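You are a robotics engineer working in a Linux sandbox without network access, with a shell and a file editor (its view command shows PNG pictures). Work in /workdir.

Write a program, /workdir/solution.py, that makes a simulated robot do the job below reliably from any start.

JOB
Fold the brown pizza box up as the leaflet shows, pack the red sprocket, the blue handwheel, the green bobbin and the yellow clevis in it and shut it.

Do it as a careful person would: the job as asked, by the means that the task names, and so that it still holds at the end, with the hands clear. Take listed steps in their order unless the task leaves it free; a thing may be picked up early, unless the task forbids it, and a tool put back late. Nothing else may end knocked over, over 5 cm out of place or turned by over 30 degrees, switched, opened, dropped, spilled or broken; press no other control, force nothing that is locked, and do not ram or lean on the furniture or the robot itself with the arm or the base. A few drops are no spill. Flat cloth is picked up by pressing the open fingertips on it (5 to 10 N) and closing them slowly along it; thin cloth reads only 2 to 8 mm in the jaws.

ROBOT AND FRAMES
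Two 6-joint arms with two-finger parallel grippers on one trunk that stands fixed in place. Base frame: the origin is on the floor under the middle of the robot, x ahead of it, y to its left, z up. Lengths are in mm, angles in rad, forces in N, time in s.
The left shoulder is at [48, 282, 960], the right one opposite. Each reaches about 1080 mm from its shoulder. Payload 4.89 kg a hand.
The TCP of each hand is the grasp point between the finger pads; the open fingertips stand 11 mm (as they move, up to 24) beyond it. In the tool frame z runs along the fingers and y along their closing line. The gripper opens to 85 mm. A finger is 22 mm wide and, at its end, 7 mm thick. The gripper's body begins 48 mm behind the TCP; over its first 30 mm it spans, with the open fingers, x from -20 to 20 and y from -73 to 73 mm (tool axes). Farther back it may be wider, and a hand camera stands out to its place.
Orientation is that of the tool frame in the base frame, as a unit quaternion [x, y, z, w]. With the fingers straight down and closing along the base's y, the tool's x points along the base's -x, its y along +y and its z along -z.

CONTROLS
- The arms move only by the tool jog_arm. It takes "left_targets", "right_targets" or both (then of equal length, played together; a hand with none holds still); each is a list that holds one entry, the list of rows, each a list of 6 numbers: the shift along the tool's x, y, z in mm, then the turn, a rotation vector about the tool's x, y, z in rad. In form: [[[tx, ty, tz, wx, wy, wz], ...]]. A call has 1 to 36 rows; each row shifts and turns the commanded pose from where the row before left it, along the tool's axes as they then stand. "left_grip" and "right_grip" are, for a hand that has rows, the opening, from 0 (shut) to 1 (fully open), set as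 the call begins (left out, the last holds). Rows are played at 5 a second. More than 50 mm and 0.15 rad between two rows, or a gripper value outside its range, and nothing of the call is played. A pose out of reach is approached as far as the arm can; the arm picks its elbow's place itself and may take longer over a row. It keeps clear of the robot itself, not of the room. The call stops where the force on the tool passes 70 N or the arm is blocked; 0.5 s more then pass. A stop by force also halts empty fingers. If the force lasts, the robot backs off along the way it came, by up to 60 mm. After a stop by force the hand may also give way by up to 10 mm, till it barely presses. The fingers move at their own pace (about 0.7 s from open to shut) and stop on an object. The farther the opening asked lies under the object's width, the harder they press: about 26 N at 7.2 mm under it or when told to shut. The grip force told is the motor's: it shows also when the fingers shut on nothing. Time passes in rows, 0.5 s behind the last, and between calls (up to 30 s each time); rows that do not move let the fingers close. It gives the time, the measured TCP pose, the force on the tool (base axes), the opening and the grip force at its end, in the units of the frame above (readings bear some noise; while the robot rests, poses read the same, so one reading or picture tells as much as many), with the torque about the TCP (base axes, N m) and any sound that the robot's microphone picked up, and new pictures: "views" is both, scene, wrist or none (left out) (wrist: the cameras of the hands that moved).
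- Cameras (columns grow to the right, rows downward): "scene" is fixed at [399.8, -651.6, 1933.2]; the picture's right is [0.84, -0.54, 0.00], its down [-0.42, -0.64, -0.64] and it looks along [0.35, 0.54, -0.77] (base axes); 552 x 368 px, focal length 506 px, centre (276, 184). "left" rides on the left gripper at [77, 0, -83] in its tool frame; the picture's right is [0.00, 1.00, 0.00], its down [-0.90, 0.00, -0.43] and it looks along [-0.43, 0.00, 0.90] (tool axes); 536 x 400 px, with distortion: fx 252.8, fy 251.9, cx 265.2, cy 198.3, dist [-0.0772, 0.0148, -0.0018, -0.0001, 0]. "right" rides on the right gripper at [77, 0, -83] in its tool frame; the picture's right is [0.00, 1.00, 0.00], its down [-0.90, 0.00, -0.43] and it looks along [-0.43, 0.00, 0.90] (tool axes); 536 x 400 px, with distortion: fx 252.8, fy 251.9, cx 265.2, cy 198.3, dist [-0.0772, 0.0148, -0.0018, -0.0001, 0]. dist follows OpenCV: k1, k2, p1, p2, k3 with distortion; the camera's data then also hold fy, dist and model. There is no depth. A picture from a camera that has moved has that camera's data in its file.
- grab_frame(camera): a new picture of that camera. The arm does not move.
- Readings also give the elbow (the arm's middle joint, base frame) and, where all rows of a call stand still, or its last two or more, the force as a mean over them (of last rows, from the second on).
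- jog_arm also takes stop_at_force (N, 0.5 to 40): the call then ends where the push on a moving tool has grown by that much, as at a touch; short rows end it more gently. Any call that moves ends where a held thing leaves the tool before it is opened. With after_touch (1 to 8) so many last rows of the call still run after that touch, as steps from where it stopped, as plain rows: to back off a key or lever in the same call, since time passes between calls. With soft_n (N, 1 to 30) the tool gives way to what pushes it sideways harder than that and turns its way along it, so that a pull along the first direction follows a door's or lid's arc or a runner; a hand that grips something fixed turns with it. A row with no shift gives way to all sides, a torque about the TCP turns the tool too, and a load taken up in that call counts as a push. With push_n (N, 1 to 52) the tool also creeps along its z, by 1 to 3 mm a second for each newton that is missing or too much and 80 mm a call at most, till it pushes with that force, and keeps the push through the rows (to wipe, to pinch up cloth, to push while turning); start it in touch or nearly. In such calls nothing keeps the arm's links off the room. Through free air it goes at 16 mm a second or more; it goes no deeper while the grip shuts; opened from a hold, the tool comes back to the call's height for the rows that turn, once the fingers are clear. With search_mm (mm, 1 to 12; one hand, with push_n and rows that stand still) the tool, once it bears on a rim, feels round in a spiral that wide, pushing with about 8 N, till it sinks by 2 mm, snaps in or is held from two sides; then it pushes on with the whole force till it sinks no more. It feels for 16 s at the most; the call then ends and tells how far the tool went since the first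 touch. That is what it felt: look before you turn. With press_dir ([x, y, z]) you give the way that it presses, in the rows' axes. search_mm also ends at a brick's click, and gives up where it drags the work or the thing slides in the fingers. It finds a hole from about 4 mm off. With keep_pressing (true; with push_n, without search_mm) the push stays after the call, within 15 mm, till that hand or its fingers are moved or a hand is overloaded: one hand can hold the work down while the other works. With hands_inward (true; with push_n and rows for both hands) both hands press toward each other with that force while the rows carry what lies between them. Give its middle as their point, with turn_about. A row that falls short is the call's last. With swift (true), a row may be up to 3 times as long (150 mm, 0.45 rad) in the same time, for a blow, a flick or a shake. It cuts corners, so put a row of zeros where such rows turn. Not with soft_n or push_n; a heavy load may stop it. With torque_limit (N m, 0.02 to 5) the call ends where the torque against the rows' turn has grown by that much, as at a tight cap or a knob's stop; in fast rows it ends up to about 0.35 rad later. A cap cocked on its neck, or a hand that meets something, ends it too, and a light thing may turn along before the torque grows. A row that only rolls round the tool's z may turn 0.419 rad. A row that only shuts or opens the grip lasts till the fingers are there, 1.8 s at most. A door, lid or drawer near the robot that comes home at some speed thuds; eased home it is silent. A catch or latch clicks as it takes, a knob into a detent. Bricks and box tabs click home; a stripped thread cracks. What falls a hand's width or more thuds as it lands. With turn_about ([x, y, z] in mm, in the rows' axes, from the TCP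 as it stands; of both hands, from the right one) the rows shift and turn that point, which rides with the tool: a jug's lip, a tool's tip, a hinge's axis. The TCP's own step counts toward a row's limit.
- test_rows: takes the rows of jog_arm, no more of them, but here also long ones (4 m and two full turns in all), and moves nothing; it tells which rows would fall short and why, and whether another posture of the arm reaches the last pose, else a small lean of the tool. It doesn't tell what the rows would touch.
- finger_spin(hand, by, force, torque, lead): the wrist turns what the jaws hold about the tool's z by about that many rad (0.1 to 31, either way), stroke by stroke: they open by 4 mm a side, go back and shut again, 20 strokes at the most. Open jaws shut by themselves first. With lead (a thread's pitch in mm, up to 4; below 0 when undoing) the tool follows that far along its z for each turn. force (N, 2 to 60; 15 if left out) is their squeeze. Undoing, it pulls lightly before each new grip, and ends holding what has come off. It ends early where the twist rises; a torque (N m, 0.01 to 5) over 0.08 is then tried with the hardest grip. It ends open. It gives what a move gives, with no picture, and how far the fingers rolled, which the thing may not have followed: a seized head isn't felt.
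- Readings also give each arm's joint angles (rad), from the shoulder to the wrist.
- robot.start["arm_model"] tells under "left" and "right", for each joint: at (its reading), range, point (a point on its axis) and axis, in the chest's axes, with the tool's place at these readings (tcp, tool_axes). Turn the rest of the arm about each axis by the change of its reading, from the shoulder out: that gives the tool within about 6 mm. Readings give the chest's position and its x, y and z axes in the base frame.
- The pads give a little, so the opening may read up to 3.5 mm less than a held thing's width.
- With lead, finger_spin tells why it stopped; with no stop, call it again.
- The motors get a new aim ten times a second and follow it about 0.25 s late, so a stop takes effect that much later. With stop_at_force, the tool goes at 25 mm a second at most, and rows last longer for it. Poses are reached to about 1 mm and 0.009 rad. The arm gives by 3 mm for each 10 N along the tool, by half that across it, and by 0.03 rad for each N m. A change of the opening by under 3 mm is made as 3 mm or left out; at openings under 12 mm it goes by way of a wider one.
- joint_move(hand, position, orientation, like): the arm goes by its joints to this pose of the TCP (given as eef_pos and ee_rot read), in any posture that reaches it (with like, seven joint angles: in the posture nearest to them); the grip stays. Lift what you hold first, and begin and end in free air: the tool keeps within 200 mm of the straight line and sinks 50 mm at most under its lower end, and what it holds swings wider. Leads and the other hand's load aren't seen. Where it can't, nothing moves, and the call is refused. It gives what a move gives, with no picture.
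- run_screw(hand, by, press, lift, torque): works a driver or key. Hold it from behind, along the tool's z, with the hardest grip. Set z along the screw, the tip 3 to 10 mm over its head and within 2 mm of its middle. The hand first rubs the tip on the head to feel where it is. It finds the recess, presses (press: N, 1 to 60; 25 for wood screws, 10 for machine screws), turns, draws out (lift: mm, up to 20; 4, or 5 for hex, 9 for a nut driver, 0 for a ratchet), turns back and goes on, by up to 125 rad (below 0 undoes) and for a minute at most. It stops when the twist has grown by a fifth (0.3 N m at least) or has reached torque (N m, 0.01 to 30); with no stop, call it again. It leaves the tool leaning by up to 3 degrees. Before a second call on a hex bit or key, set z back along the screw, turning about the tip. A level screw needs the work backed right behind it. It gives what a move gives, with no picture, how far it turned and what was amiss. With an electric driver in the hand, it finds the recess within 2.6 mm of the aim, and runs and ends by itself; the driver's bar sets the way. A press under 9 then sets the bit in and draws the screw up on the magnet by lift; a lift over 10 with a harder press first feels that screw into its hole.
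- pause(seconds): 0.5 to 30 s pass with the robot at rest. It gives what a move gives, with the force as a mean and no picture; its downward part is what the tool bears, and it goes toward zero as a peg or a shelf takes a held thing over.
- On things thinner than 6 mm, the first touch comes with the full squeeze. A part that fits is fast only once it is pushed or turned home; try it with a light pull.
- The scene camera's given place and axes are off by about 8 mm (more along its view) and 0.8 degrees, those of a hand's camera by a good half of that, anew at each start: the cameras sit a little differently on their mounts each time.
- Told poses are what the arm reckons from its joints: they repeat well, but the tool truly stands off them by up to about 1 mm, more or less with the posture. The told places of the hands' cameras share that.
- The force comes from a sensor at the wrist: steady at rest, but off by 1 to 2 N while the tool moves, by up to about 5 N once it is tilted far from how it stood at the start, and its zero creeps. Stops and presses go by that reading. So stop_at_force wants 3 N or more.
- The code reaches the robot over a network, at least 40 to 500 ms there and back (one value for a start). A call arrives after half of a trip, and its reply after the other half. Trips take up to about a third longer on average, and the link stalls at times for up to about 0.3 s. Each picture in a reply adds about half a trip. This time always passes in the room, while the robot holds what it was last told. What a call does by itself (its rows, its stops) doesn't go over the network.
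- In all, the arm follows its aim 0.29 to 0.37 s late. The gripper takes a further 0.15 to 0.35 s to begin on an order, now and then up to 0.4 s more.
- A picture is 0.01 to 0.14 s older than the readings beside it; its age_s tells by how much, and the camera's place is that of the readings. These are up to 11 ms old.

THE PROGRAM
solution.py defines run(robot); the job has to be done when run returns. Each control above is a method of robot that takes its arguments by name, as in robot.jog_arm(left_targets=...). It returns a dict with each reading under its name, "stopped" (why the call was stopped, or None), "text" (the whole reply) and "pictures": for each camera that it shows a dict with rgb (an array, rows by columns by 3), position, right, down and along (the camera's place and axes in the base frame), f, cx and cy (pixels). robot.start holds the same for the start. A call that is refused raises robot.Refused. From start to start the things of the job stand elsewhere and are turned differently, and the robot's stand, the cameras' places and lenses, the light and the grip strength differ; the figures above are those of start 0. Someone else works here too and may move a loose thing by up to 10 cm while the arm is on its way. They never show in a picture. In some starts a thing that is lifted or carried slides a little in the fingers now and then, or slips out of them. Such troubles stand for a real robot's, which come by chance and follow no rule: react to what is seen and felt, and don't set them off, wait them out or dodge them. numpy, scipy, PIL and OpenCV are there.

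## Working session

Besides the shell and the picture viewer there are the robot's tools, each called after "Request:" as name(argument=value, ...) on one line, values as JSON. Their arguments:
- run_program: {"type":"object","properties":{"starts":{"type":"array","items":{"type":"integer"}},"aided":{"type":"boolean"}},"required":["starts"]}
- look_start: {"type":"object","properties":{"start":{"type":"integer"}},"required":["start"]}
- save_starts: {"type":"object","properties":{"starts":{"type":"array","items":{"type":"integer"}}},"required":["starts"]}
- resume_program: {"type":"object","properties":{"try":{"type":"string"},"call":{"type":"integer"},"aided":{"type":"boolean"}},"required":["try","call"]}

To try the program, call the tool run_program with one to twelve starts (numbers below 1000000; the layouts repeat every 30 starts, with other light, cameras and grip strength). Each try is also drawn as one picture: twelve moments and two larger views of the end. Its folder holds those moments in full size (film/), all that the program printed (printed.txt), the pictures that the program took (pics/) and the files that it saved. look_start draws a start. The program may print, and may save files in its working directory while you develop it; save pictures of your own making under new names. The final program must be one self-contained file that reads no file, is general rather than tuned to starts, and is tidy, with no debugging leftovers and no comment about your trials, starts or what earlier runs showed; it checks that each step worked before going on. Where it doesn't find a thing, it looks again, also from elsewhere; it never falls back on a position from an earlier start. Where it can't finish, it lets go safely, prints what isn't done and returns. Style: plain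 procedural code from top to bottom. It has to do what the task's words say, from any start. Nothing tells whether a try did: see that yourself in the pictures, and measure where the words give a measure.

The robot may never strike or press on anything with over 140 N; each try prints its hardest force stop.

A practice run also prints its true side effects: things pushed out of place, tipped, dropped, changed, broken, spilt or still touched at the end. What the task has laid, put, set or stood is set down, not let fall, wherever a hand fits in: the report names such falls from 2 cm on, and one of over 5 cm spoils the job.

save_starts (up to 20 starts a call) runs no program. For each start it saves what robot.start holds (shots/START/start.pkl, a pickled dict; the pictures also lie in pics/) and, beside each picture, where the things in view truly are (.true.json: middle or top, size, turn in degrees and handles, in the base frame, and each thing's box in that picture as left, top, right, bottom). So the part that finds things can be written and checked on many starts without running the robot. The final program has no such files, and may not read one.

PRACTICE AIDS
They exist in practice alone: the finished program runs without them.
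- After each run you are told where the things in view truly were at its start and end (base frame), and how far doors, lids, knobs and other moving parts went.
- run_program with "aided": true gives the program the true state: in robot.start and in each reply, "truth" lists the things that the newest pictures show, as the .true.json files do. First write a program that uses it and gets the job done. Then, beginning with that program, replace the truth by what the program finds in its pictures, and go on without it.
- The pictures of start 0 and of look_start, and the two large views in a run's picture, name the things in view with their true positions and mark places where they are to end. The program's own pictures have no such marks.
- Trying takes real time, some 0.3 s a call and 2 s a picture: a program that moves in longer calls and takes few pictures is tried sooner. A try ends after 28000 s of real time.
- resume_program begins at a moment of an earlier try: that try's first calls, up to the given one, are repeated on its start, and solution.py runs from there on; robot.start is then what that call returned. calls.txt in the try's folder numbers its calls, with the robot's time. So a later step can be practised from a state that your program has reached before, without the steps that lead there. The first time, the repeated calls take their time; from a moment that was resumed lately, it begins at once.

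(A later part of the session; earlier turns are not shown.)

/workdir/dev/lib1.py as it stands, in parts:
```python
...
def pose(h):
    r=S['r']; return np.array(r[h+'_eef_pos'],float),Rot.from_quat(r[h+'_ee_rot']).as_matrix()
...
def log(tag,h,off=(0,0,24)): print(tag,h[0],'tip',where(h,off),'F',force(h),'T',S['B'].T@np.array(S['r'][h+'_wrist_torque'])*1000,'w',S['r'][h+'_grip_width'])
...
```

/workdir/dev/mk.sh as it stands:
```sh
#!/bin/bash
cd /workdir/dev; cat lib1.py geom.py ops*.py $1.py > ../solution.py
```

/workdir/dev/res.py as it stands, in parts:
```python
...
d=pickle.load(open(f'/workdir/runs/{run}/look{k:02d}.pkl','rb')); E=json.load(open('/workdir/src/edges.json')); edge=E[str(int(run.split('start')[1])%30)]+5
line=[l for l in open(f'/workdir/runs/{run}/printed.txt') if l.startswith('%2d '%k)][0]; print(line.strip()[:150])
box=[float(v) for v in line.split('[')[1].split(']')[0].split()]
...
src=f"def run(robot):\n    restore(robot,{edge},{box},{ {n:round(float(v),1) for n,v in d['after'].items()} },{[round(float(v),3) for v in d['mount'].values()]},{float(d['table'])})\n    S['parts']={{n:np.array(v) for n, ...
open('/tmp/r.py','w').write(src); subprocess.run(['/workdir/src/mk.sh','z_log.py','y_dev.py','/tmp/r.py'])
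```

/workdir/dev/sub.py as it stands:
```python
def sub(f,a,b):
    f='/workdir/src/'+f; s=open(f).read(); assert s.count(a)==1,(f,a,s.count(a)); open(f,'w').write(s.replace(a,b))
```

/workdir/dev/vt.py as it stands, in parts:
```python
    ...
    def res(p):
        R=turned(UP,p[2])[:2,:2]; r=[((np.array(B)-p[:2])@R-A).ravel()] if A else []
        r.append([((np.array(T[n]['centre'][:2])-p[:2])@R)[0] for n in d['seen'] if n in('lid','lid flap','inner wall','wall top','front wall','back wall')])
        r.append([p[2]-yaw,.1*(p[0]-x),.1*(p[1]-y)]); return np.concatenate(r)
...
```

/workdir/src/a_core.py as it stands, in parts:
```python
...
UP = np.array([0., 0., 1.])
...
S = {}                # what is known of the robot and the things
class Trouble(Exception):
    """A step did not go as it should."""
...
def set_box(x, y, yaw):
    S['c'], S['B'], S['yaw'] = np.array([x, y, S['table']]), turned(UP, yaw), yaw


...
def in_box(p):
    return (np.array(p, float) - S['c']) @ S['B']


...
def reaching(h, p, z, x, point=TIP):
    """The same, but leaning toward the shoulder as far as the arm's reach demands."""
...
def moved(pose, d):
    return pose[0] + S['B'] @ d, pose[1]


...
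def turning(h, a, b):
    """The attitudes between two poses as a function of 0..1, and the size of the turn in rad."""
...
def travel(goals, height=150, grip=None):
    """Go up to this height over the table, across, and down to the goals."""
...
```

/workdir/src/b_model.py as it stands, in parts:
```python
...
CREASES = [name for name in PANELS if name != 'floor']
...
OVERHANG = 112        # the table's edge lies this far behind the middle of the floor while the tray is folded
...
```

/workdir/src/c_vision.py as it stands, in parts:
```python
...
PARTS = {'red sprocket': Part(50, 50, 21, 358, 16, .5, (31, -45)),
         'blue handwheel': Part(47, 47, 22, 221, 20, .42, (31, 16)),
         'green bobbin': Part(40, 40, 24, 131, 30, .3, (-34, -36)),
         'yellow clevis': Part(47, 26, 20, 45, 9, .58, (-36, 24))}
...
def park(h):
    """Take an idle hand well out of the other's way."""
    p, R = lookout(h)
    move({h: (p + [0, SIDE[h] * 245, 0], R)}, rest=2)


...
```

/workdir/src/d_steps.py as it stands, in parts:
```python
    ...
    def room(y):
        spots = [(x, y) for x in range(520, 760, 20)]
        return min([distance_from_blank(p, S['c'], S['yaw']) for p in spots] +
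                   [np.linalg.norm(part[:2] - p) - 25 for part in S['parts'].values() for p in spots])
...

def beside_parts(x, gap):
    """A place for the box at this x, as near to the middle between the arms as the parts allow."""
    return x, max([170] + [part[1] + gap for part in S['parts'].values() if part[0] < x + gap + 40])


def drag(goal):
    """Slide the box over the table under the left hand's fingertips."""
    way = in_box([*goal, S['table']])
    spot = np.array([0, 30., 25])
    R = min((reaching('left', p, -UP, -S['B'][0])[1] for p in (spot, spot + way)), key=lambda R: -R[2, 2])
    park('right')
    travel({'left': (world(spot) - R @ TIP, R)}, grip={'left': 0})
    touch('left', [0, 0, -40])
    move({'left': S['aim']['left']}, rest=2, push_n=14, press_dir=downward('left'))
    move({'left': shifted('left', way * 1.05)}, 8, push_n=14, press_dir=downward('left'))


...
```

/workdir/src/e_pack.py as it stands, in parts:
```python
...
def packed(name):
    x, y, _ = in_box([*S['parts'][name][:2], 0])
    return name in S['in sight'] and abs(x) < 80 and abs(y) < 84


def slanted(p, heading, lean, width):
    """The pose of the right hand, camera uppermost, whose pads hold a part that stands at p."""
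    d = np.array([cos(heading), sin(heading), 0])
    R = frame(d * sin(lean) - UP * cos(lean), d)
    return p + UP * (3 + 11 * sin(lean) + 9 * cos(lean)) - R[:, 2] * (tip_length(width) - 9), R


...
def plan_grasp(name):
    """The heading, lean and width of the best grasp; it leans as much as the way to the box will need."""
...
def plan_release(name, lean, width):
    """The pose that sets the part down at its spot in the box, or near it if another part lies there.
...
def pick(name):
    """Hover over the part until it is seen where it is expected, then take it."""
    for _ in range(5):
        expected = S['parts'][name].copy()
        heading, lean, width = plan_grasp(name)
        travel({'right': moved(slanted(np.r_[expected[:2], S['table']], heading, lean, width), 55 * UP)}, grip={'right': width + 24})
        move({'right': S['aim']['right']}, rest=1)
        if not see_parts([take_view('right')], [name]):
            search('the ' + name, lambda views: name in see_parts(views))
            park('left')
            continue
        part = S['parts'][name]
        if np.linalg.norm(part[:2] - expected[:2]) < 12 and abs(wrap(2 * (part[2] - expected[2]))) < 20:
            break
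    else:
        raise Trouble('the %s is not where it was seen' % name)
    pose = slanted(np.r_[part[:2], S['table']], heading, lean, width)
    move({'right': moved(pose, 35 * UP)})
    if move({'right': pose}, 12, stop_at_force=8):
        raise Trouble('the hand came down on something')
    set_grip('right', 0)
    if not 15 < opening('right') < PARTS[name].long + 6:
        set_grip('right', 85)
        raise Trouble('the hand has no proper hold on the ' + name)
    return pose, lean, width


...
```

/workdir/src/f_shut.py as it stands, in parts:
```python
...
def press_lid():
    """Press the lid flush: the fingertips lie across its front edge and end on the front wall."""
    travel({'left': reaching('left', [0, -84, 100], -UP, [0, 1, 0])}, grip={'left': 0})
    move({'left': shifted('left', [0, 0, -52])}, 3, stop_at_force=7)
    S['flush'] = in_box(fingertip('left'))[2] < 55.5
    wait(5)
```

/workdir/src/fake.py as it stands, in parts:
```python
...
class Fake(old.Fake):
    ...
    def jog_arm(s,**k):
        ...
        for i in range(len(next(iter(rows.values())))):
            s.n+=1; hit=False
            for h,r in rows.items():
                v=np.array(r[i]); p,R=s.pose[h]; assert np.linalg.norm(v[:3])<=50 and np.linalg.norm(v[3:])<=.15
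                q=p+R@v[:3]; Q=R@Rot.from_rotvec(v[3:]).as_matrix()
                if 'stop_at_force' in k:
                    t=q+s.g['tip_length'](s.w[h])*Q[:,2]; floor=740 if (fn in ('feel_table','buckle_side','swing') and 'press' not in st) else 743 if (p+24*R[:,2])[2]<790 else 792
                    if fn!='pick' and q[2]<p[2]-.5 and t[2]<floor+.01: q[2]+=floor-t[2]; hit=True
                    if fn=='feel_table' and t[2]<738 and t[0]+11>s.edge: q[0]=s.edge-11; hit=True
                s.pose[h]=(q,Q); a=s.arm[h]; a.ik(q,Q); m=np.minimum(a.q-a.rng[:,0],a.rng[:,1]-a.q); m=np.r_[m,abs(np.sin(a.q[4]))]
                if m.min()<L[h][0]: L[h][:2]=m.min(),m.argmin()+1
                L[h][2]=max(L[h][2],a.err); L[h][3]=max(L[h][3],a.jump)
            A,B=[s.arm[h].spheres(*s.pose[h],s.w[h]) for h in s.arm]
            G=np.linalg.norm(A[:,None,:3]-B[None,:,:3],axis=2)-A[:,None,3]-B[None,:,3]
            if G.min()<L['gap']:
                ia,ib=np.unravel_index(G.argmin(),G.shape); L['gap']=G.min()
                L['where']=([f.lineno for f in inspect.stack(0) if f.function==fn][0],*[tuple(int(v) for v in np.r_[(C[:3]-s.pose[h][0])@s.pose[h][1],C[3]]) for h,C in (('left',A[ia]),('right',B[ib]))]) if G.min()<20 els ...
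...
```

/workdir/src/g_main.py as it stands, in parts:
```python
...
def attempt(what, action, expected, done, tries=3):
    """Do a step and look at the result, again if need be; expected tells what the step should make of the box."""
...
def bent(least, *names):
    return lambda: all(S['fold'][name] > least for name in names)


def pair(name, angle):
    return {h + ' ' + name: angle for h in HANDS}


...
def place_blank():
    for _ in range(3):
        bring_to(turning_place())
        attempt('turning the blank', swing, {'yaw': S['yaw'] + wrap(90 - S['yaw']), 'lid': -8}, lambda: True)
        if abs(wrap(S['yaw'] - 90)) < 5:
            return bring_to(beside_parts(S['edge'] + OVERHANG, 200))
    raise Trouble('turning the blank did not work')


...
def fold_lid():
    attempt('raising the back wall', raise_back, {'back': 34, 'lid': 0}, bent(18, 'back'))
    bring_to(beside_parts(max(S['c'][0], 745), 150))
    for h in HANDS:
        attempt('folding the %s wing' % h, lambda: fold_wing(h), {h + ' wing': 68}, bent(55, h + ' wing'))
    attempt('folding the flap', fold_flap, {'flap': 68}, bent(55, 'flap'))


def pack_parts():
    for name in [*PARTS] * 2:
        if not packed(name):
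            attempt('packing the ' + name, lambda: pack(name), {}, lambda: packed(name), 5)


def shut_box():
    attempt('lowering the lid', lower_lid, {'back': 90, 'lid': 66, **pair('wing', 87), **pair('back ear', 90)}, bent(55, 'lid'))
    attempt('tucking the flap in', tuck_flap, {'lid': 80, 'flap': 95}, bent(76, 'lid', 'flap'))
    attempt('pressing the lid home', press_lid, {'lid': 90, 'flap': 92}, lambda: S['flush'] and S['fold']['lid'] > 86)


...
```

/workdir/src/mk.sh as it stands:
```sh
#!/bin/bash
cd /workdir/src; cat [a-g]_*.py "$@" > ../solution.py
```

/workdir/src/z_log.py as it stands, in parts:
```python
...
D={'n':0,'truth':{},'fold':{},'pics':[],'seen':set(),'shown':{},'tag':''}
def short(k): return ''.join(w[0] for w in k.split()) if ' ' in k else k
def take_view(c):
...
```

View /tmp/a.png

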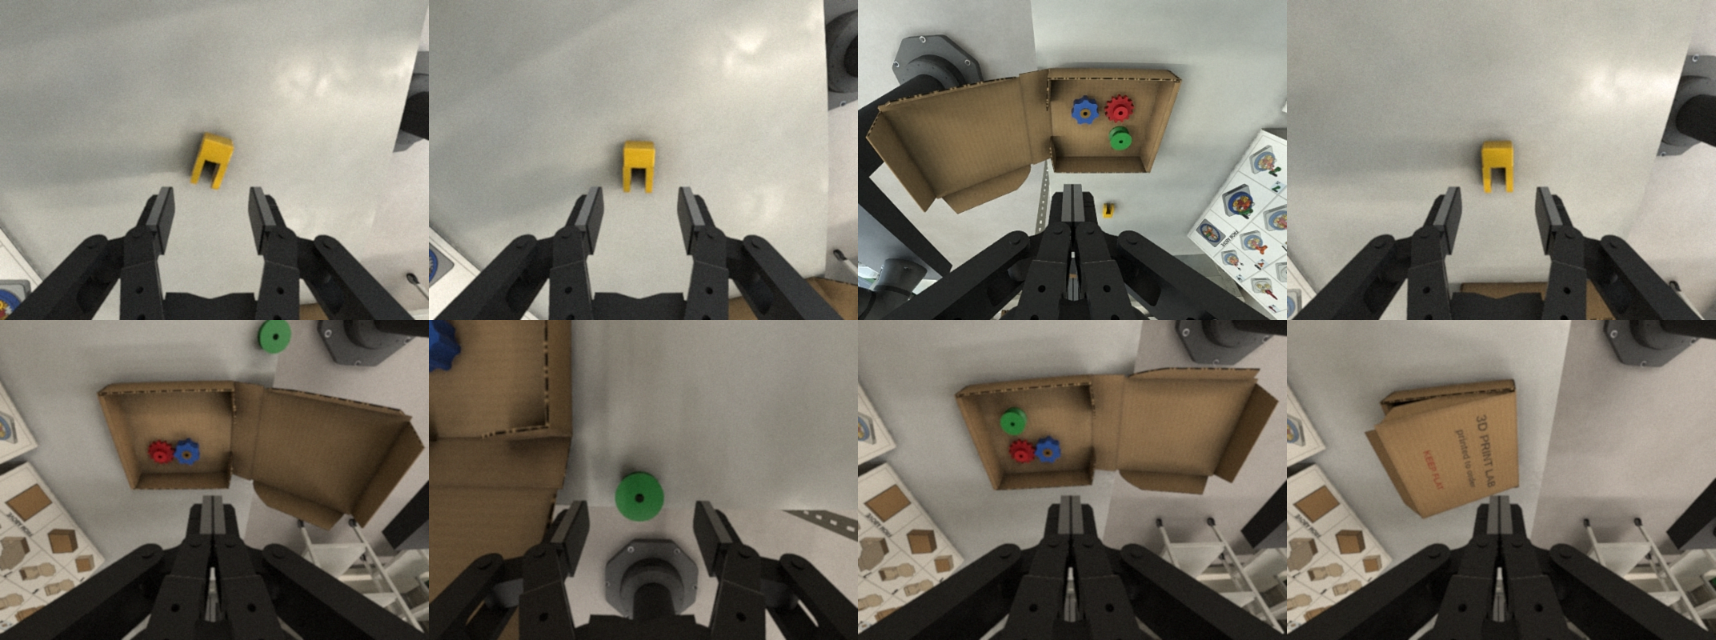

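```bash
cd /workdir
cat > /tmp/t11.py <<'P'
exec(open('/workdir/dev/vt.py').read())
S.update(edge=589,fold={n:0. for n in CREASES}); S['fold'].update({'front':89,'top':92,'inner':87,**pair('side',90),**pair('front ear',90),**pair('back ear',84),**pair('wing',68),'flap':68,'back':33})
for y in (222,247,272):
    set_box(745,y,91); S['parts']={'green bobbin':np.array([603,72,0.])}
    hd,lean,w=plan_grasp('green bobbin'); pose=slanted(np.array([603,72,740.]),hd,lean,w); rel=plan_release('green bobbin',lean,w)
    print(y,'heading %.0f lean %d'%(hd,lean),'room up',[round(room(moved(pose,UP*z),w+24,'green bobbin')) for z in (0,25,55,75,120,160)],
      'straight',[round(room((pose[0]+(rel[0]-pose[0])*u+75*UP,turning('right',pose,rel)[0](u)),w,'green bobbin')) for u in np.arange(0,1.01,.2)])
P
python3 /tmp/t11.py; grep -n "def spheres" -A16 dev/fake.py | cut -c1-200
```

```text
222 heading 7 lean 18 room up [-1, 0, -1, 6, 34, 67] straight [16, 13, 32, 31, 30, 43]
247 heading 17 lean 21 room up [5, 5, 15, 27, 45, 72] straight [27, 19, 28, 34, 30, 49]
272 heading 2 lean 27 room up [20, 20, 27, 39, 66, 88] straight [38, 36, 29, 37, 29, 49]
22:    def spheres(s,p,R,w):
23-        P,A=s.JP,s.JA; C=[]
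24-        def cap(a,b,r):
25-            for u in np.linspace(0,1,int(np.linalg.norm(b-a)/(r*.6))+2): C.append(np.r_[a+(b-a)*u,r])
26-        cap(P[1],P[2]-A[1]*((P[2]-P[1])@A[1]),62); cap(P[2],P[3],46); d=(P[4]-P[3])/np.linalg.norm(P[4]-P[3]); cap(P[3]-20*d,P[4],44)
27-        W=p-242*R[:,2]; d=(W-P[4])/np.linalg.norm(W-P[4]); cap(P[4]-20*d,W,42); cap(W-20*R[:,2],p-115*R[:,2],42)
28-        H=hand(w); return np.vstack([C,np.c_[p+H[:,:3]@R.T,H[:,3]]])
29-def hand(w):
30-    H=[]; t=24-13*(w/85)**2.7
31-    def cap(a,b,r):
32-        a,b=np.array(a,float),np.array(b,float)
33-        for u in np.linspace(0,1,int(np.linalg.norm(b-a)/(r*.8))+2): H.append(np.r_[a+(b-a)*u,r])
34-    k=np.array([56+12*w/85,-58-8*w/85])
35-    for g in (1,-1):
36-        for x in (-7,0,7):
37-            cap([x,g*(w/2+3.7),t-3.7],[x,g*(w/2+4),t-35],3.9); cap([x*.8,g*(w/2+8),t-22],[x*.8,g*(w/2+12),t-40],5)
38-            cap([x*.9,g*(w/2+16),t-43],[x*.9,g*k[0],k[1]],7)
```

```bash
cd /workdir; python3 - <<'P'
import sys; sys.path.insert(0,'dev')
from sub import sub
sub('d_steps.py','''def beside_parts(x, gap):
    """A place for the box at this x, as near to the middle between the arms as the parts allow."""
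    return x, max([170] + [part[1] + gap for part in S['parts'].values() if part[0] < x + gap + 40])
''','''def beside_parts(x, gap=200):
    """A place for the box at this x, as near to the middle between the arms as the parts on the table allow."""
    loose = [part for part in S['parts'].values() if np.abs(in_box([*part[:2], 0])[:2]).max() > 95]
    return x, max([170] + [part[1] + gap for part in loose if part[0] < x + gap + 30])
''')
sub('d_steps.py',"    spot = np.array([0, 30., 25])\n","    spot = np.array([0, 68. if S['fold']['flap'] > 30 else 30., 25])\n")
sub('e_pack.py','''    x, y, _ = in_box([*S['parts'][name][:2], 0])
    return name in S['in sight'] and abs(x) < 80 and abs(y) < 84
''','''    """Whether the part is seen in the tray, clear of where the lid's wings and flap will come."""
    (x, y, _), r = in_box([*S['parts'][name][:2], 0]), PARTS[name].long / 2
    return name in S['in sight'] and abs(x) + r < 85 and r - 82 < y < 93 - r


def cramped():
    """Whether a part lies so near to the box that the hand has no room."""
    return beside_parts(S['c'][0], 160)[1] > S['c'][1] + 10
''')
sub('e_pack.py',"""        expected = S['parts'][name].copy()
""","""        if cramped():
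            raise Trouble('a part lies too near to the box')
        expected = S['parts'][name].copy()
""")
sub('e_pack.py',"55 * UP)}, grip={'right': width + 24})","55 * UP)}, 200, {'right': width + 24})")
sub('e_pack.py',"""    park('left')
    taken,""","""    if cramped():
        return drag(beside_parts(S['c'][0]))
    park('left')
    taken,""")
sub('g_main.py',"beside_parts(S['edge'] + OVERHANG, 200)","beside_parts(S['edge'] + OVERHANG)")
sub('g_main.py',"beside_parts(max(S['c'][0], 745), 150)","beside_parts(max(S['c'][0], 745))")
sub('g_main.py',"lambda: packed(name), 5)","lambda: packed(name), 6)")
sub('g_main.py',"""    attempt('pressing the lid home', press_lid, {'lid': 90, 'flap': 92}, lambda: S['flush'] and S['fold']['lid'] > 86)""",
"""    attempt('pressing the lid home', press_lid, {'lid': 90, 'flap': 92, **pair('wing', 88)},
            lambda: S['flush'] and S['fold']['lid'] > 86 and bent(72, 'flap', 'left wing', 'right wing')())""")
sub('z_log.py',"def short(k)","import builtins\ndef print(*a):\n    builtins.print(*a,file=open('log.txt','a'))\n    if str(a[0]).startswith(('Not','Trou','The','L')): builtins.print(*a)\ndef short(k)")
sub('../dev/res.py',"open(f'/workdir/runs/{run}/printed.txt')","open((glob.glob(f'/workdir/runs/{run}/log.txt')+[f'/workdir/runs/{run}/printed.txt'])[0])")
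P
cd src; ./mk.sh; python3 fake.py 11 5 2>&1 | grep -v -E "front ear|inner wall|locking" | cut -c1-200; ./mk.sh z_log.py
```

```text
Trouble while lifting the left side: the finger missed the edge of the side
Trouble while lifting the right side: the finger missed the edge of the side
== start 11 edge 584 box [745. 272.] rows 3203
   packing the green bobbin pack gap 285  r j6 0.31 err 0 jump 0.19 room 31; {'r:right side': 1}
   pressing the lid home press_lid gap 10 (1139, (119, 2, -242, 42), (-45, -6, -92, 18)) l j7 0.97 err 0 jump 0.14 room 88; 
   pressing the lid home withdraw gap 12 (604, (119, 2, -242, 42), (-45, -6, -92, 18)) l j3 0.91 err 0 jump 0.14 room 124; r j3 0.64 err 0 jump 0.00 room 282; 
Trouble while lifting the left side: the finger missed the edge of the side
Trouble while lifting the right side: the finger missed the edge of the side
== start 5 edge 584 box [745 170] rows 3044
   packing the yellow clevis pack gap 292  r j6 0.31 err 0 jump 0.15 room 29; {'r:right wing': 3, 'r:right side': -1}
```

```bash
cd /workdir; python3 - <<'P'
import sys; sys.path.insert(0,'dev')
from sub import sub
sub('f_shut.py',"    travel({'left': reaching('left', [0, -84, 100]","    park('right')\n    travel({'left': reaching('left', [0, -84, 100]")
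sub('fake.py',"                    if fn=='feel_table' and","                    if fn=='buckle_side' and t[2]<742 and 'touch' not in st and abs(s.g['in_box'](t)[0])<151: hit=True\n                    if fn=='feel_table' and")
P
cd src; ./mk.sh z_log.py; python3 -c "import sys; sys.path.insert(0,'..'); import solution"
```

```text
(no output)
```

Request:
run_program(starts=[31,62,93,125,160,197,229,262], aided=true)

```text
start 31: the program ran to its end; ended at 1038 s after 404 calls; force stops 0; side effects: none; picture: runs/041_start31/film.png
truly, at the start (base frame, mm): brown pizza box middle [764.0, 226.0, 741.0], turned 179.0 degrees; red sprocket middle [987.0, -257.0, 750.0], turned -62.0 degrees; brown pizza box inside top [764.0, 224.0, 743.0], turned 179.0 degrees; blue handwheel middle [756.0, -287.0, 751.0], turned -120.0 degrees; green bobbin middle [860.0, -199.0, 752.0], turned 57.0 degrees; yellow clevis middle [948.0, -154.0, 750.0], turned 108.0 degrees; brown pizza box right back ear middle [647.0, 106.0, 741.0], turned to 0.0 degrees (shut 90.0, open 0.0); brown pizza box right side middle [648.0, 227.0, 741.0], turned to -0.0 degrees (shut 90.0, open 0.0); brown pizza box right lid wing middle [655.0, -14.0, 741.0], turned to 0.0 degrees (shut 90.0, open 0.0); brown pizza box lid flap middle [761.0, -123.0, 741.0], turned to 0.0 degrees (shut 90.0, open 0.0); brown pizza box back wall middle [763.0, 104.0, 741.0], turned to -0.0 degrees (shut 90.0, open 0.0); brown pizza box right front ear middle [649.0, 349.0, 741.0], turned to -0.0 degrees (shut 90.0, open 0.0); brown pizza box lid middle [762.0, -12.0, 741.0], turned to 0.0 degrees (shut 90.0, open 0.0); brown pizza box front wall middle [765.0, 347.0, 741.0], turned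 to -0.0 degrees (shut 90.0, open 0.0); brown pizza box wall top middle [766.0, 375.0, 741.0], turned to -0.0 degrees (shut 90.0, open 0.0); brown pizza box left back ear middle [879.0, 104.0, 741.0], turned to 0.0 degrees (shut 90.0, open 0.0)
truly, at the end (base frame, mm): brown pizza box lid middle [761.0, 176.0, 790.0], turned to 90.7 degrees (shut 90.0, open 0.0); brown pizza box left lid wing middle [764.0, 88.0, 771.0], turned to 87.7 degrees (shut 90.0, open 0.0); brown pizza box right lid wing middle [764.0, 264.0, 771.0], turned to 87.7 degrees (shut 90.0, open 0.0); brown pizza box left side middle [766.0, 84.0, 766.0], turned to 89.3 degrees (shut 90.0, open 0.0); brown pizza box right side middle [766.0, 268.0, 766.0], turned to 89.3 degrees (shut 90.0, open 0.0); brown pizza box back wall middle [669.0, 176.0, 766.0], turned to 89.3 degrees (shut 90.0, open 0.0); brown pizza box wall top middle [860.0, 177.0, 790.0], turned to 90.8 degrees (shut 90.0, open 0.0); brown pizza box lid flap middle [852.0, 176.0, 770.0], turned to 89.3 degrees (shut 90.0, open 0.0); brown pizza box inner wall middle [856.0, 176.0, 766.0], turned to 88.4 degrees (shut 90.0, open 0.0); brown pizza box front wall middle [863.0, 177.0, 766.0], turned to 89.4 degrees (shut 90.0, open 0.0)
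truly, parts that move: brown pizza box right back ear turns from 90 (shut) to 0 (open) degrees: 0 at the start, -10.9 to 140.6 on the way, 89.5 at the end; brown pizza box right side turns from 90 (shut) to 0 (open) degrees: -0 at the start, -0 to 139.8 on the way, 89.3 at the end; brown pizza box right lid wing turns from 90 (shut) to 0 (open) degrees: 0 at the start, 0 to 118.3 on the way, 87.7 at the end; brown pizza box lid flap turns from 90 (shut) to 0 (open) degrees: 0 at the start, -0.4 to 117.2 on the way, 89.3 at the end; brown pizza box back wall turns from 90 (shut) to 0 (open) degrees: -0 at the start, -3.5 to 90.5 on the way, 89.3 at the end; brown pizza box right front ear turns from 90 (shut) to 0 (open) degrees: -0 at the start, -11 to 141.9 on the way, 89.6 at the end; brown pizza box lid turns from 90 (shut) to 0 (open) degrees: 0 at the start, -8.7 to 90.7 on the way, 90.7 at the end; brown pizza box front wall turns from 90 (shut) to 0 (open) degrees: -0 at the start, -0 to 90.9 on the way, 89.4 at the end
The box is folded, packed and shut.

start 62: the program ran to its end; ended at 1051 s after 400 calls; force stops 0; side effects: none; picture: runs/041_start62/film.png
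truly, at the start (base frame, mm): brown pizza box middle [750.0, 283.0, 741.0], turned 169.0 degrees; red sprocket middle [897.0, -191.0, 750.0], turned 63.0 degrees; brown pizza box inside top [750.0, 281.0, 743.0], turned 169.0 degrees; blue handwheel middle [793.0, -195.0, 751.0], turned -152.0 degrees; green bobbin middle [828.0, -88.0, 752.0], turned -52.0 degrees; yellow clevis middle [917.0, -58.0, 750.0], turned 120.0 degrees; brown pizza box right side middle [636.0, 305.0, 741.0], turned to 0.0 degrees (shut 90.0, open 0.0); brown pizza box front wall middle [774.0, 402.0, 741.0], turned to -0.0 degrees (shut 90.0, open 0.0); brown pizza box right front ear middle [660.0, 425.0, 741.0], turned to -0.0 degrees (shut 90.0, open 0.0); brown pizza box wall top middle [779.0, 429.0, 741.0], turned to -0.0 degrees (shut 90.0, open 0.0); brown pizza box inner wall middle [785.0, 456.0, 741.0], turned to 0.0 degrees (shut 90.0, open 0.0); brown pizza box back wall middle [727.0, 164.0, 741.0], turned to -0.0 degrees (shut 90.0, open 0.0); brown pizza box right back ear middle [613.0, 187.0, 741.0], turned to 0.0 degrees (shut 90.0, open 0.0); brown pizza box left side middle [864.0, 260.0, 741.0], turned to 0.0 degrees (shut 90.0, open 0.0); brown pizza box left front ear middle [888.0, 380.0, 741.0], turned to -0.0 degrees (shut 90.0, open 0.0); brown pizza box lid flap middle [682.0, -59.0, 741.0], turned to 0.0 degrees (shut 90.0, open 0.0)
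truly, at the end (base frame, mm): brown pizza box lid middle [746.0, 171.0, 790.0], turned to 90.6 degrees (shut 90.0, open 0.0); brown pizza box right lid wing middle [749.0, 259.0, 771.0], turned to 87.7 degrees (shut 90.0, open 0.0); brown pizza box left lid wing middle [750.0, 84.0, 771.0], turned to 87.7 degrees (shut 90.0, open 0.0); brown pizza box right side middle [751.0, 263.0, 766.0], turned to 89.3 degrees (shut 90.0, open 0.0); brown pizza box left side middle [752.0, 80.0, 766.0], turned to 89.3 degrees (shut 90.0, open 0.0); brown pizza box back wall middle [655.0, 171.0, 766.0], turned to 89.4 degrees (shut 90.0, open 0.0); brown pizza box wall top middle [845.0, 172.0, 790.0], turned to 91.2 degrees (shut 90.0, open 0.0); brown pizza box lid flap middle [838.0, 172.0, 770.0], turned to 89.4 degrees (shut 90.0, open 0.0); brown pizza box inner wall middle [841.0, 172.0, 766.0], turned to 88.0 degrees (shut 90.0, open 0.0); brown pizza box front wall middle [849.0, 172.0, 766.0], turned to 89.4 degrees (shut 90.0, open 0.0)
truly, parts that move: brown pizza box right side turns from 90 (shut) to 0 (open) degrees: 0 at the start, 0 to 139.7 on the way, 89.3 at the end; brown pizza box front wall turns from 90 (shut) to 0 (open) degrees: -0 at the start, -0 to 92.1 on the way, 89.4 at the end; brown pizza box right front ear turns from 90 (shut) to 0 (open) degrees: -0 at the start, -10.9 to 144.3 on the way, 89.6 at the end; brown pizza box wall top turns from 90 (shut) to 0 (open) degrees: -0 at the start, -0 to 92.9 on the way, 91.2 at the end; brown pizza box inner wall turns from 90 (shut) to 0 (open) degrees: 0 at the start, -0.9 to 123 on the way, 88 at the end; brown pizza box back wall turns from 90 (shut) to 0 (open) degrees: -0 at the start, -3.5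 to 90.5 on the way, 89.4 at the end; brown pizza box right back ear turns from 90 (shut) to 0 (open) degrees: 0 at the start, -10.8 to 142.7 on the way, 89.6 at the end; brown pizza box left side turns from 90 (shut) to 0 (open) degrees: 0 at the start, 0 to 139.1 on the way, 89.3 at the end
The box is folded, packed and shut.

start 93: the program ran to its end; ended at 1018 s after 405 calls; force stops 0; side effects: none; picture: runs/041_start93/film.png
truly, at the start (base frame, mm): brown pizza box middle [734.0, 290.0, 741.0], turned -9.0 degrees; red sprocket middle [804.0, -68.0, 750.0], turned 121.0 degrees; brown pizza box inside top [734.0, 292.0, 743.0], turned -9.0 degrees; blue handwheel middle [759.0, -161.0, 751.0], turned -11.0 degrees; green bobbin middle [659.0, -136.0, 752.0], turned -94.0 degrees; yellow clevis middle [870.0, -176.0, 750.0], turned -49.0 degrees; brown pizza box left side middle [619.0, 308.0, 741.0], turned to 0.0 degrees (shut 90.0, open 0.0); brown pizza box left front ear middle [600.0, 187.0, 741.0], turned to -0.0 degrees (shut 90.0, open 0.0); brown pizza box front wall middle [715.0, 170.0, 741.0], turned to -0.0 degrees (shut 90.0, open 0.0); brown pizza box wall top middle [711.0, 143.0, 741.0], turned to -0.0 degrees (shut 90.0, open 0.0); brown pizza box inner wall middle [707.0, 116.0, 741.0], turned to 0.0 degrees (shut 90.0, open 0.0); brown pizza box left back ear middle [638.0, 427.0, 741.0], turned to 0.0 degrees (shut 90.0, open 0.0); brown pizza box back wall middle [753.0, 410.0, 741.0], turned to -0.0 degrees (shut 90.0, open 0.0); brown pizza box right side middle [849.0, 272.0, 741.0], turned to 0.0 degrees (shut 90.0, open 0.0); brown pizza box right front ear middle [830.0, 151.0, 741.0], turned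 to -0.0 degrees (shut 90.0, open 0.0); brown pizza box right back ear middle [867.0, 391.0, 741.0], turned to 0.0 degrees (shut 90.0, open 0.0)
truly, at the end (base frame, mm): brown pizza box lid middle [747.0, 172.0, 790.0], turned to 90.7 degrees (shut 90.0, open 0.0); brown pizza box left lid wing middle [748.0, 84.0, 771.0], turned to 87.7 degrees (shut 90.0, open 0.0); brown pizza box right lid wing middle [752.0, 259.0, 771.0], turned to 87.7 degrees (shut 90.0, open 0.0); brown pizza box left side middle [750.0, 80.0, 766.0], turned to 89.3 degrees (shut 90.0, open 0.0); brown pizza box right side middle [754.0, 263.0, 766.0], turned to 89.3 degrees (shut 90.0, open 0.0); brown pizza box back wall middle [655.0, 173.0, 766.0], turned to 89.4 degrees (shut 90.0, open 0.0); brown pizza box wall top middle [846.0, 170.0, 790.0], turned to 91.5 degrees (shut 90.0, open 0.0); brown pizza box lid flap middle [838.0, 170.0, 770.0], turned to 89.4 degrees (shut 90.0, open 0.0); brown pizza box inner wall middle [842.0, 170.0, 766.0], turned to 87.7 degrees (shut 90.0, open 0.0); brown pizza box front wall middle [849.0, 170.0, 766.0], turned to 89.4 degrees (shut 90.0, open 0.0)
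truly, parts that move: brown pizza box left side turns from 90 (shut) to 0 (open) degrees: 0 at the start, 0 to 139.9 on the way, 89.3 at the end; brown pizza box left front ear turns from 90 (shut) to 0 (open) degrees: -0 at the start, -11.3 to 141.6 on the way, 89.6 at the end; brown pizza box front wall turns from 90 (shut) to 0 (open) degrees: -0 at the start, -0 to 90.6 on the way, 89.4 at the end; brown pizza box wall top turns from 90 (shut) to 0 (open) degrees: -0 at the start, -0 to 93 on the way, 91.5 at the end; brown pizza box inner wall turns from 90 (shut) to 0 (open) degrees: 0 at the start, -0.7 to 123.3 on the way, 87.7 at the end; brown pizza box left back ear turns from 90 (shut) to 0 (open) degrees: 0 at the start, -11.2 to 143.1 on the way, 89.6 at the end; brown pizza box back wall turns from 90 (shut) to 0 (open) degrees: -0 at the start, -3.5 to 90.5 on the way, 89.4 at the end; brown pizza box right side turns from 90 (shut) to 0 (open) degrees: 0 at the start, 0 to 138.7 on the way, 89.3 at the end
The box is folded, packed and shut.

start 125: the program ran to its end; ended at 1099 s after 383 calls; force stops 0; side effects: none; picture: runs/041_start125/film.png
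truly, at the start (base frame, mm): brown pizza box middle [769.0, 277.0, 741.0], turned 45.0 degrees; red sprocket middle [665.0, -114.0, 750.0], turned 109.0 degrees; brown pizza box inside top [767.0, 278.0, 743.0], turned 45.0 degrees; blue handwheel middle [858.0, -168.0, 751.0], turned 92.0 degrees; green bobbin middle [686.0, -241.0, 752.0], turned 53.0 degrees; yellow clevis middle [984.0, 13.0, 750.0], turned -122.0 degrees; brown pizza box left side middle [687.0, 194.0, 741.0], turned to 0.0 degrees (shut 90.0, open 0.0); brown pizza box left back ear middle [601.0, 280.0, 741.0], turned to 0.0 degrees (shut 90.0, open 0.0); brown pizza box back wall middle [683.0, 362.0, 741.0], turned to -0.0 degrees (shut 90.0, open 0.0); brown pizza box left front ear middle [774.0, 108.0, 741.0], turned to 0.0 degrees (shut 90.0, open 0.0); brown pizza box left lid wing middle [523.0, 371.0, 741.0], turned to 0.0 degrees (shut 90.0, open 0.0); brown pizza box front wall middle [855.0, 191.0, 741.0], turned to -0.0 degrees (shut 90.0, open 0.0); brown pizza box right side middle [851.0, 359.0, 741.0], turned to -0.0 degrees (shut 90.0, open 0.0); brown pizza box lid middle [600.0, 444.0, 741.0], turned to -0.0 degrees (shut 90.0, open 0.0); brown pizza box right back ear middle [765.0, 444.0, 741.0], turned to 0.0 degrees (shut 90.0, open 0.0); brown pizza box wall top middle [874.0, 172.0, 741.0], turned to 0.0 degrees (shut 90.0, open 0.0)
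truly, at the end (base frame, mm): brown pizza box lid middle [745.0, 172.0, 790.0], turned to 90.8 degrees (shut 90.0, open 0.0); brown pizza box right lid wing middle [746.0, 259.0, 771.0], turned to 87.8 degrees (shut 90.0, open 0.0); brown pizza box left lid wing middle [751.0, 84.0, 771.0], turned to 87.8 degrees (shut 90.0, open 0.0); brown pizza box right side middle [748.0, 263.0, 766.0], turned to 89.5 degrees (shut 90.0, open 0.0); brown pizza box left side middle [753.0, 80.0, 766.0], turned to 89.5 degrees (shut 90.0, open 0.0); brown pizza box back wall middle [654.0, 169.0, 766.0], turned to 89.2 degrees (shut 90.0, open 0.0); brown pizza box wall top middle [844.0, 174.0, 790.0], turned to 92.5 degrees (shut 90.0, open 0.0); brown pizza box lid flap middle [837.0, 174.0, 770.0], turned to 89.2 degrees (shut 90.0, open 0.0); brown pizza box inner wall middle [840.0, 174.0, 766.0], turned to 86.7 degrees (shut 90.0, open 0.0); brown pizza box front wall middle [848.0, 174.0, 766.0], turned to 89.4 degrees (shut 90.0, open 0.0)
truly, parts that move: brown pizza box left side turns from 90 (shut) to 0 (open) degrees: 0 at the start, 0 to 139.1 on the way, 89.5 at the end; brown pizza box left back ear turns from 90 (shut) to 0 (open) degrees: 0 at the start, -9.5 to 141.9 on the way, 89.5 at the end; brown pizza box back wall turns from 90 (shut) to 0 (open) degrees: -0 at the start, -3.5 to 90.5 on the way, 89.2 at the end; brown pizza box left front ear turns from 90 (shut) to 0 (open) degrees: 0 at the start, -9.5 to 143.1 on the way, 89.6 at the end; brown pizza box left lid wing turns from 90 (shut) to 0 (open) degrees: 0 at the start, -1.4 to 117.8 on the way, 87.8 at the end; brown pizza box front wall turns from 90 (shut) to 0 (open) degrees: -0 at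 the start, -0 to 90.8 on the way, 89.4 at the end; brown pizza box right side turns from 90 (shut) to 0 (open) degrees: -0 at the start, -0 to 139.5 on the way, 89.5 at the end; brown pizza box lid turns from 90 (shut) to 0 (open) degrees: -0 at the start, -7.9 to 90.8 on the way, 90.8 at the end
The box is folded, packed and shut.

start 160: the program ran to its end; ended at 1104 s after 401 calls; force stops 0; side effects: none; picture: runs/041_start160/film.png
truly, at the start (base frame, mm): brown pizza box middle [816.0, 100.0, 741.0], turned 180.0 degrees; red sprocket middle [877.0, -410.0, 750.0], turned -4.0 degrees; brown pizza box inside top [816.0, 98.0, 743.0], turned 180.0 degrees; blue handwheel middle [683.0, -230.0, 751.0], turned 59.0 degrees; green bobbin middle [699.0, -351.0, 752.0], turned 3.0 degrees; yellow clevis middle [973.0, -253.0, 750.0], turned 87.0 degrees; brown pizza box right side middle [700.0, 100.0, 741.0], turned to 0.0 degrees (shut 90.0, open 0.0); brown pizza box right front ear middle [700.0, 222.0, 741.0], turned to -0.0 degrees (shut 90.0, open 0.0); brown pizza box right back ear middle [700.0, -21.0, 741.0], turned to 0.0 degrees (shut 90.0, open 0.0); brown pizza box front wall middle [816.0, 221.0, 741.0], turned to -0.0 degrees (shut 90.0, open 0.0); brown pizza box right lid wing middle [710.0, -141.0, 741.0], turned to 0.0 degrees (shut 90.0, open 0.0); brown pizza box back wall middle [816.0, -22.0, 741.0], turned to -0.0 degrees (shut 90.0, open 0.0); brown pizza box wall top middle [816.0, 249.0, 741.0], turned to -0.0 degrees (shut 90.0, open 0.0); brown pizza box inner wall middle [816.0, 276.0, 741.0], turned to 0.0 degrees (shut 90.0, open 0.0); brown pizza box lid flap middle [816.0, -249.0, 741.0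], turned to 0.0 degrees (shut 90.0, open 0.0); brown pizza box lid middle [816.0, -138.0, 741.0], turned to 0.0 degrees (shut 90.0, open 0.0)
truly, at the end (base frame, mm): brown pizza box lid middle [762.0, 176.0, 790.0], turned to 90.4 degrees (shut 90.0, open 0.0); brown pizza box right lid wing middle [764.0, 264.0, 771.0], turned to 87.8 degrees (shut 90.0, open 0.0); brown pizza box left lid wing middle [766.0, 89.0, 771.0], turned to 87.8 degrees (shut 90.0, open 0.0); brown pizza box right side middle [766.0, 268.0, 766.0], turned to 89.5 degrees (shut 90.0, open 0.0); brown pizza box left side middle [768.0, 85.0, 766.0], turned to 89.5 degrees (shut 90.0, open 0.0); brown pizza box back wall middle [670.0, 175.0, 766.0], turned to 89.7 degrees (shut 90.0, open 0.0); brown pizza box wall top middle [860.0, 178.0, 790.0], turned to 92.7 degrees (shut 90.0, open 0.0); brown pizza box lid flap middle [853.0, 178.0, 770.0], turned to 89.7 degrees (shut 90.0, open 0.0); brown pizza box inner wall middle [857.0, 178.0, 766.0], turned to 86.5 degrees (shut 90.0, open 0.0); brown pizza box front wall middle [864.0, 178.0, 766.0], turned to 89.4 degrees (shut 90.0, open 0.0); box leaflet middle [1078.0, 441.0, 873.0], turned -83.0 degrees
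truly, parts that move: brown pizza box right side turns from 90 (shut) to 0 (open) degrees: 0 at the start, 0 to 139.4 on the way, 89.5 at the end; brown pizza box right front ear turns from 90 (shut) to 0 (open) degrees: -0 at the start, -10.2 to 143 on the way, 89.6 at the end; brown pizza box right back ear turns from 90 (shut) to 0 (open) degrees: 0 at the start, -10.2 to 143.8 on the way, 89.6 at the end; brown pizza box front wall turns from 90 (shut) to 0 (open) degrees: -0 at the start, -0 to 90.9 on the way, 89.4 at the end; brown pizza box right lid wing turns from 90 (shut) to 0 (open) degrees: 0 at the start, -0.1 to 117.7 on the way, 87.8 at the end; brown pizza box back wall turns from 90 (shut) to 0 (open) degrees: -0 at the start, -3.5 to 90.5 on the way, 89.7 at the end; brown pizza box wall top turns from 90 (shut) to 0 (open) degrees: -0 at the start, -0 to 94.9 on the way, 92.7 at the end; brown pizza box inner wall turns from 90 (shut) to 0 (open) degrees: 0 at the start, -1.2 to 122.6 on the way, 86.5 at the end
The box is folded, packed and shut.

start 197: the program ran to its end; ended at 1092 s after 430 calls; force stops 0; side effects: order box on the floor; order sprocket on the floor; order bobbin on the floor; order clevis on the floor; order clevis was dropped, not set down; picture: runs/041_start197/film.png
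truly, at the start (base frame, mm): brown pizza box middle [806.0, 233.0, 741.0], turned 165.0 degrees; red sprocket middle [1003.0, -400.0, 750.0], turned 153.0 degrees; brown pizza box inside top [806.0, 231.0, 743.0], turned 165.0 degrees; blue handwheel middle [1025.0, -158.0, 751.0], turned -5.0 degrees; green bobbin middle [820.0, -320.0, 752.0], turned 124.0 degrees; yellow clevis middle [827.0, -404.0, 750.0], turned -127.0 degrees; brown pizza box right back ear middle [662.0, 147.0, 741.0], turned to 0.0 degrees (shut 90.0, open 0.0); brown pizza box right side middle [694.0, 264.0, 741.0], turned to 0.0 degrees (shut 90.0, open 0.0); brown pizza box right lid wing middle [640.0, 29.0, 741.0], turned to 0.0 degrees (shut 90.0, open 0.0); brown pizza box lid flap middle [714.0, -103.0, 741.0], turned to 0.0 degrees (shut 90.0, open 0.0); brown pizza box back wall middle [774.0, 116.0, 741.0], turned to -0.0 degrees (shut 90.0, open 0.0); brown pizza box right front ear middle [726.0, 382.0, 741.0], turned to -0.0 degrees (shut 90.0, open 0.0); brown pizza box lid middle [744.0, 4.0, 741.0], turned to 0.0 degrees (shut 90.0, open 0.0)
truly, at the end (base frame, mm): brown pizza box middle [763.0, 612.0, 1.0], turned -162.0 degrees; brown pizza box inside top [763.0, 611.0, 3.0], turned -162.0 degrees; green bobbin middle [604.0, 710.0, 12.0], turned -112.0 degrees
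truly, parts that move: brown pizza box right back ear turns from 90 (shut) to 0 (open) degrees: 0 at the start, -11.1 to 143 on the way, 78.6 at the end; brown pizza box right side turns from 90 (shut) to 0 (open) degrees: 0 at the start, 0 to 139.9 on the way, 89.4 at the end; brown pizza box right lid wing turns from 90 (shut) to 0 (open) degrees: 0 at the start, 0 to 117.8 on the way, 68.3 at the end; brown pizza box lid flap turns from 90 (shut) to 0 (open) degrees: 0 at the start, -0.3 to 118.2 on the way, 68.6 at the end; brown pizza box back wall turns from 90 (shut) to 0 (open) degrees: -0 at the start, -3.5 to 86.8 on the way, 15.6 at the end; brown pizza box right front ear turns from 90 (shut) to 0 (open) degrees: -0 at the start, -11.1 to 141.9 on the way, 89.6 at the end; brown pizza box lid turns from 90 (shut) to 0 (open) degrees: 0 at the start, -9.7 to 6.9 on the way, -2.3 at the end; brown pizza box front wall turns from 90 (shut) to 0 (open) degrees: -0 at the start, -0 to 90.9 on the way, 89.4 at the end
Trouble while packing the yellow clevis: stopped in row 27 (right hand): the held thing left the tool; the commanded pose is now the measured one
Not done: the box could not be found

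start 229: the program ran to its end; ended at 1052 s after 413 calls; force stops 0; side effects: none; picture: runs/041_start229/film.png
truly, at the start (base frame, mm): brown pizza box middle [828.0, 152.0, 741.0], turned -7.0 degrees; red sprocket middle [965.0, -243.0, 750.0], turned 47.0 degrees; brown pizza box inside top [829.0, 154.0, 743.0], turned -7.0 degrees; blue handwheel middle [746.0, -127.0, 751.0], turned 129.0 degrees; green bobbin middle [712.0, -200.0, 752.0], turned -99.0 degrees; yellow clevis middle [973.0, -141.0, 750.0], turned -110.0 degrees; brown pizza box left side middle [713.0, 166.0, 741.0], turned to 0.0 degrees (shut 90.0, open 0.0); brown pizza box left back ear middle [728.0, 286.0, 741.0], turned to 0.0 degrees (shut 90.0, open 0.0); brown pizza box left front ear middle [698.0, 45.0, 741.0], turned to -0.0 degrees (shut 90.0, open 0.0); brown pizza box left lid wing middle [752.0, 404.0, 741.0], turned to 0.0 degrees (shut 90.0, open 0.0); brown pizza box back wall middle [843.0, 273.0, 741.0], turned to -0.0 degrees (shut 90.0, open 0.0); brown pizza box front wall middle [814.0, 32.0, 741.0], turned to -0.0 degrees (shut 90.0, open 0.0); brown pizza box wall top middle [810.0, 4.0, 741.0], turned to -0.0 degrees (shut 90.0, open 0.0); brown pizza box inner wall middle [807.0, -23.0, 741.0], turned to 0.0 degrees (shut 90.0, open 0.0); brown pizza box lid middle [857.0, 388.0, 741.0], turned to 0.0 degrees (shut 90.0, open 0.0); far box printer door middle [685.0, -725.0, 1158.0], turned to 0.0 degrees (shut 0.0, open 110.0)
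truly, at the end (base frame, mm): brown pizza box lid middle [744.0, 171.0, 790.0], turned to 91.0 degrees (shut 90.0, open 0.0); brown pizza box left lid wing middle [746.0, 84.0, 771.0], turned to 87.8 degrees (shut 90.0, open 0.0); brown pizza box right lid wing middle [747.0, 259.0, 771.0], turned to 87.8 degrees (shut 90.0, open 0.0); brown pizza box left side middle [749.0, 80.0, 766.0], turned to 89.4 degrees (shut 90.0, open 0.0); brown pizza box right side middle [750.0, 263.0, 766.0], turned to 89.4 degrees (shut 90.0, open 0.0); brown pizza box back wall middle [652.0, 172.0, 766.0], turned to 89.0 degrees (shut 90.0, open 0.0); brown pizza box wall top middle [843.0, 171.0, 790.0], turned to 91.6 degrees (shut 90.0, open 0.0); brown pizza box lid flap middle [835.0, 171.0, 770.0], turned to 89.0 degrees (shut 90.0, open 0.0); brown pizza box inner wall middle [839.0, 171.0, 766.0], turned to 87.5 degrees (shut 90.0, open 0.0); brown pizza box front wall middle [846.0, 171.0, 766.0], turned to 89.4 degrees (shut 90.0, open 0.0)
truly, parts that move: brown pizza box left side turns from 90 (shut) to 0 (open) degrees: 0 at the start, 0 to 137.6 on the way, 89.4 at the end; brown pizza box left back ear turns from 90 (shut) to 0 (open) degrees: 0 at the start, -6.3 to 142.7 on the way, 89.5 at the end; brown pizza box left front ear turns from 90 (shut) to 0 (open) degrees: -0 at the start, -6.3 to 144.6 on the way, 89.6 at the end; brown pizza box left lid wing turns from 90 (shut) to 0 (open) degrees: 0 at the start, -0.4 to 117.4 on the way, 87.8 at the end; brown pizza box back wall turns from 90 (shut) to 0 (open) degrees: -0 at the start, -3.5 to 90.5 on the way, 89 at the end; brown pizza box front wall turns from 90 (shut) to 0 (open) degrees: -0 at the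 start, -0 to 91.1 on the way, 89.4 at the end; brown pizza box wall top turns from 90 (shut) to 0 (open) degrees: -0 at the start, -0 to 93.8 on the way, 91.6 at the end; brown pizza box inner wall turns from 90 (shut) to 0 (open) degrees: 0 at the start, -0.6 to 123.2 on the way, 87.5 at the end
The box is folded, packed and shut.

start 262: the program ran to its end; ended at 1057 s after 386 calls; force stops 0; side effects: none; picture: runs/041_start262/film.png
truly, at the start (base frame, mm): brown pizza box middle [782.0, 210.0, 741.0], turned -7.0 degrees; red sprocket middle [893.0, -278.0, 750.0], turned -164.0 degrees; brown pizza box inside top [782.0, 212.0, 743.0], turned -7.0 degrees; blue handwheel middle [936.0, -361.0, 751.0], turned 116.0 degrees; green bobbin middle [1038.0, -207.0, 752.0], turned 9.0 degrees; yellow clevis middle [748.0, -296.0, 750.0], turned -61.0 degrees; brown pizza box left side middle [666.0, 224.0, 741.0], turned to 0.0 degrees (shut 90.0, open 0.0); brown pizza box left front ear middle [652.0, 102.0, 741.0], turned to -0.0 degrees (shut 90.0, open 0.0); brown pizza box left back ear middle [681.0, 344.0, 741.0], turned to 0.0 degrees (shut 90.0, open 0.0); brown pizza box front wall middle [767.0, 90.0, 741.0], turned to -0.0 degrees (shut 90.0, open 0.0); brown pizza box wall top middle [764.0, 62.0, 741.0], turned to -0.0 degrees (shut 90.0, open 0.0); brown pizza box back wall middle [796.0, 330.0, 741.0], turned to -0.0 degrees (shut 90.0, open 0.0); brown pizza box inner wall middle [761.0, 35.0, 741.0], turned to 0.0 degrees (shut 90.0, open 0.0); brown pizza box left lid wing middle [705.0, 462.0, 741.0], turned to 0.0 degrees (shut 90.0, open 0.0); brown pizza box right side middle [897.0, 196.0, 741.0],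 turned to 0.0 degrees (shut 90.0, open 0.0); brown pizza box lid middle [810.0, 446.0, 741.0], turned to 0.0 degrees (shut 90.0, open 0.0)
truly, at the end (base frame, mm): brown pizza box lid middle [755.0, 172.0, 790.0], turned to 90.6 degrees (shut 90.0, open 0.0); brown pizza box right lid wing middle [760.0, 259.0, 771.0], turned to 87.8 degrees (shut 90.0, open 0.0); brown pizza box left lid wing middle [757.0, 84.0, 771.0], turned to 87.8 degrees (shut 90.0, open 0.0); brown pizza box right side middle [762.0, 263.0, 766.0], turned to 89.4 degrees (shut 90.0, open 0.0); brown pizza box left side middle [759.0, 80.0, 766.0], turned to 89.4 degrees (shut 90.0, open 0.0); brown pizza box back wall middle [664.0, 173.0, 766.0], turned to 89.4 degrees (shut 90.0, open 0.0); brown pizza box wall top middle [854.0, 170.0, 790.0], turned to 91.9 degrees (shut 90.0, open 0.0); brown pizza box lid flap middle [847.0, 170.0, 770.0], turned to 89.4 degrees (shut 90.0, open 0.0); brown pizza box inner wall middle [851.0, 170.0, 766.0], turned to 87.3 degrees (shut 90.0, open 0.0); brown pizza box front wall middle [858.0, 170.0, 766.0], turned to 89.4 degrees (shut 90.0, open 0.0)
truly, parts that move: brown pizza box left side turns from 90 (shut) to 0 (open) degrees: 0 at the start, 0 to 138.7 on the way, 89.4 at the end; brown pizza box left front ear turns from 90 (shut) to 0 (open) degrees: -0 at the start, -8.7 to 144.7 on the way, 89.6 at the end; brown pizza box left back ear turns from 90 (shut) to 0 (open) degrees: 0 at the start, -8.7 to 141.4 on the way, 89.6 at the end; brown pizza box front wall turns from 90 (shut) to 0 (open) degrees: -0 at the start, -0 to 91.3 on the way, 89.4 at the end; brown pizza box wall top turns from 90 (shut) to 0 (open) degrees: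 -0 at the start, -0 to 94.6 on the way, 91.9 at the end; brown pizza box back wall turns from 90 (shut) to 0 (open) degrees: -0 at the start, -3.4 to 90.5 on the way, 89.4 at the end; brown pizza box inner wall turns from 90 (shut) to 0 (open) degrees: 0 at the start, -2.2 to 121.7 on the way, 87.3 at the end; brown pizza box left lid wing turns from 90 (shut) to 0 (open) degrees: 0 at the start, -0.3 to 118 on the way, 87.8 at the end
The box is folded, packed and shut.
```

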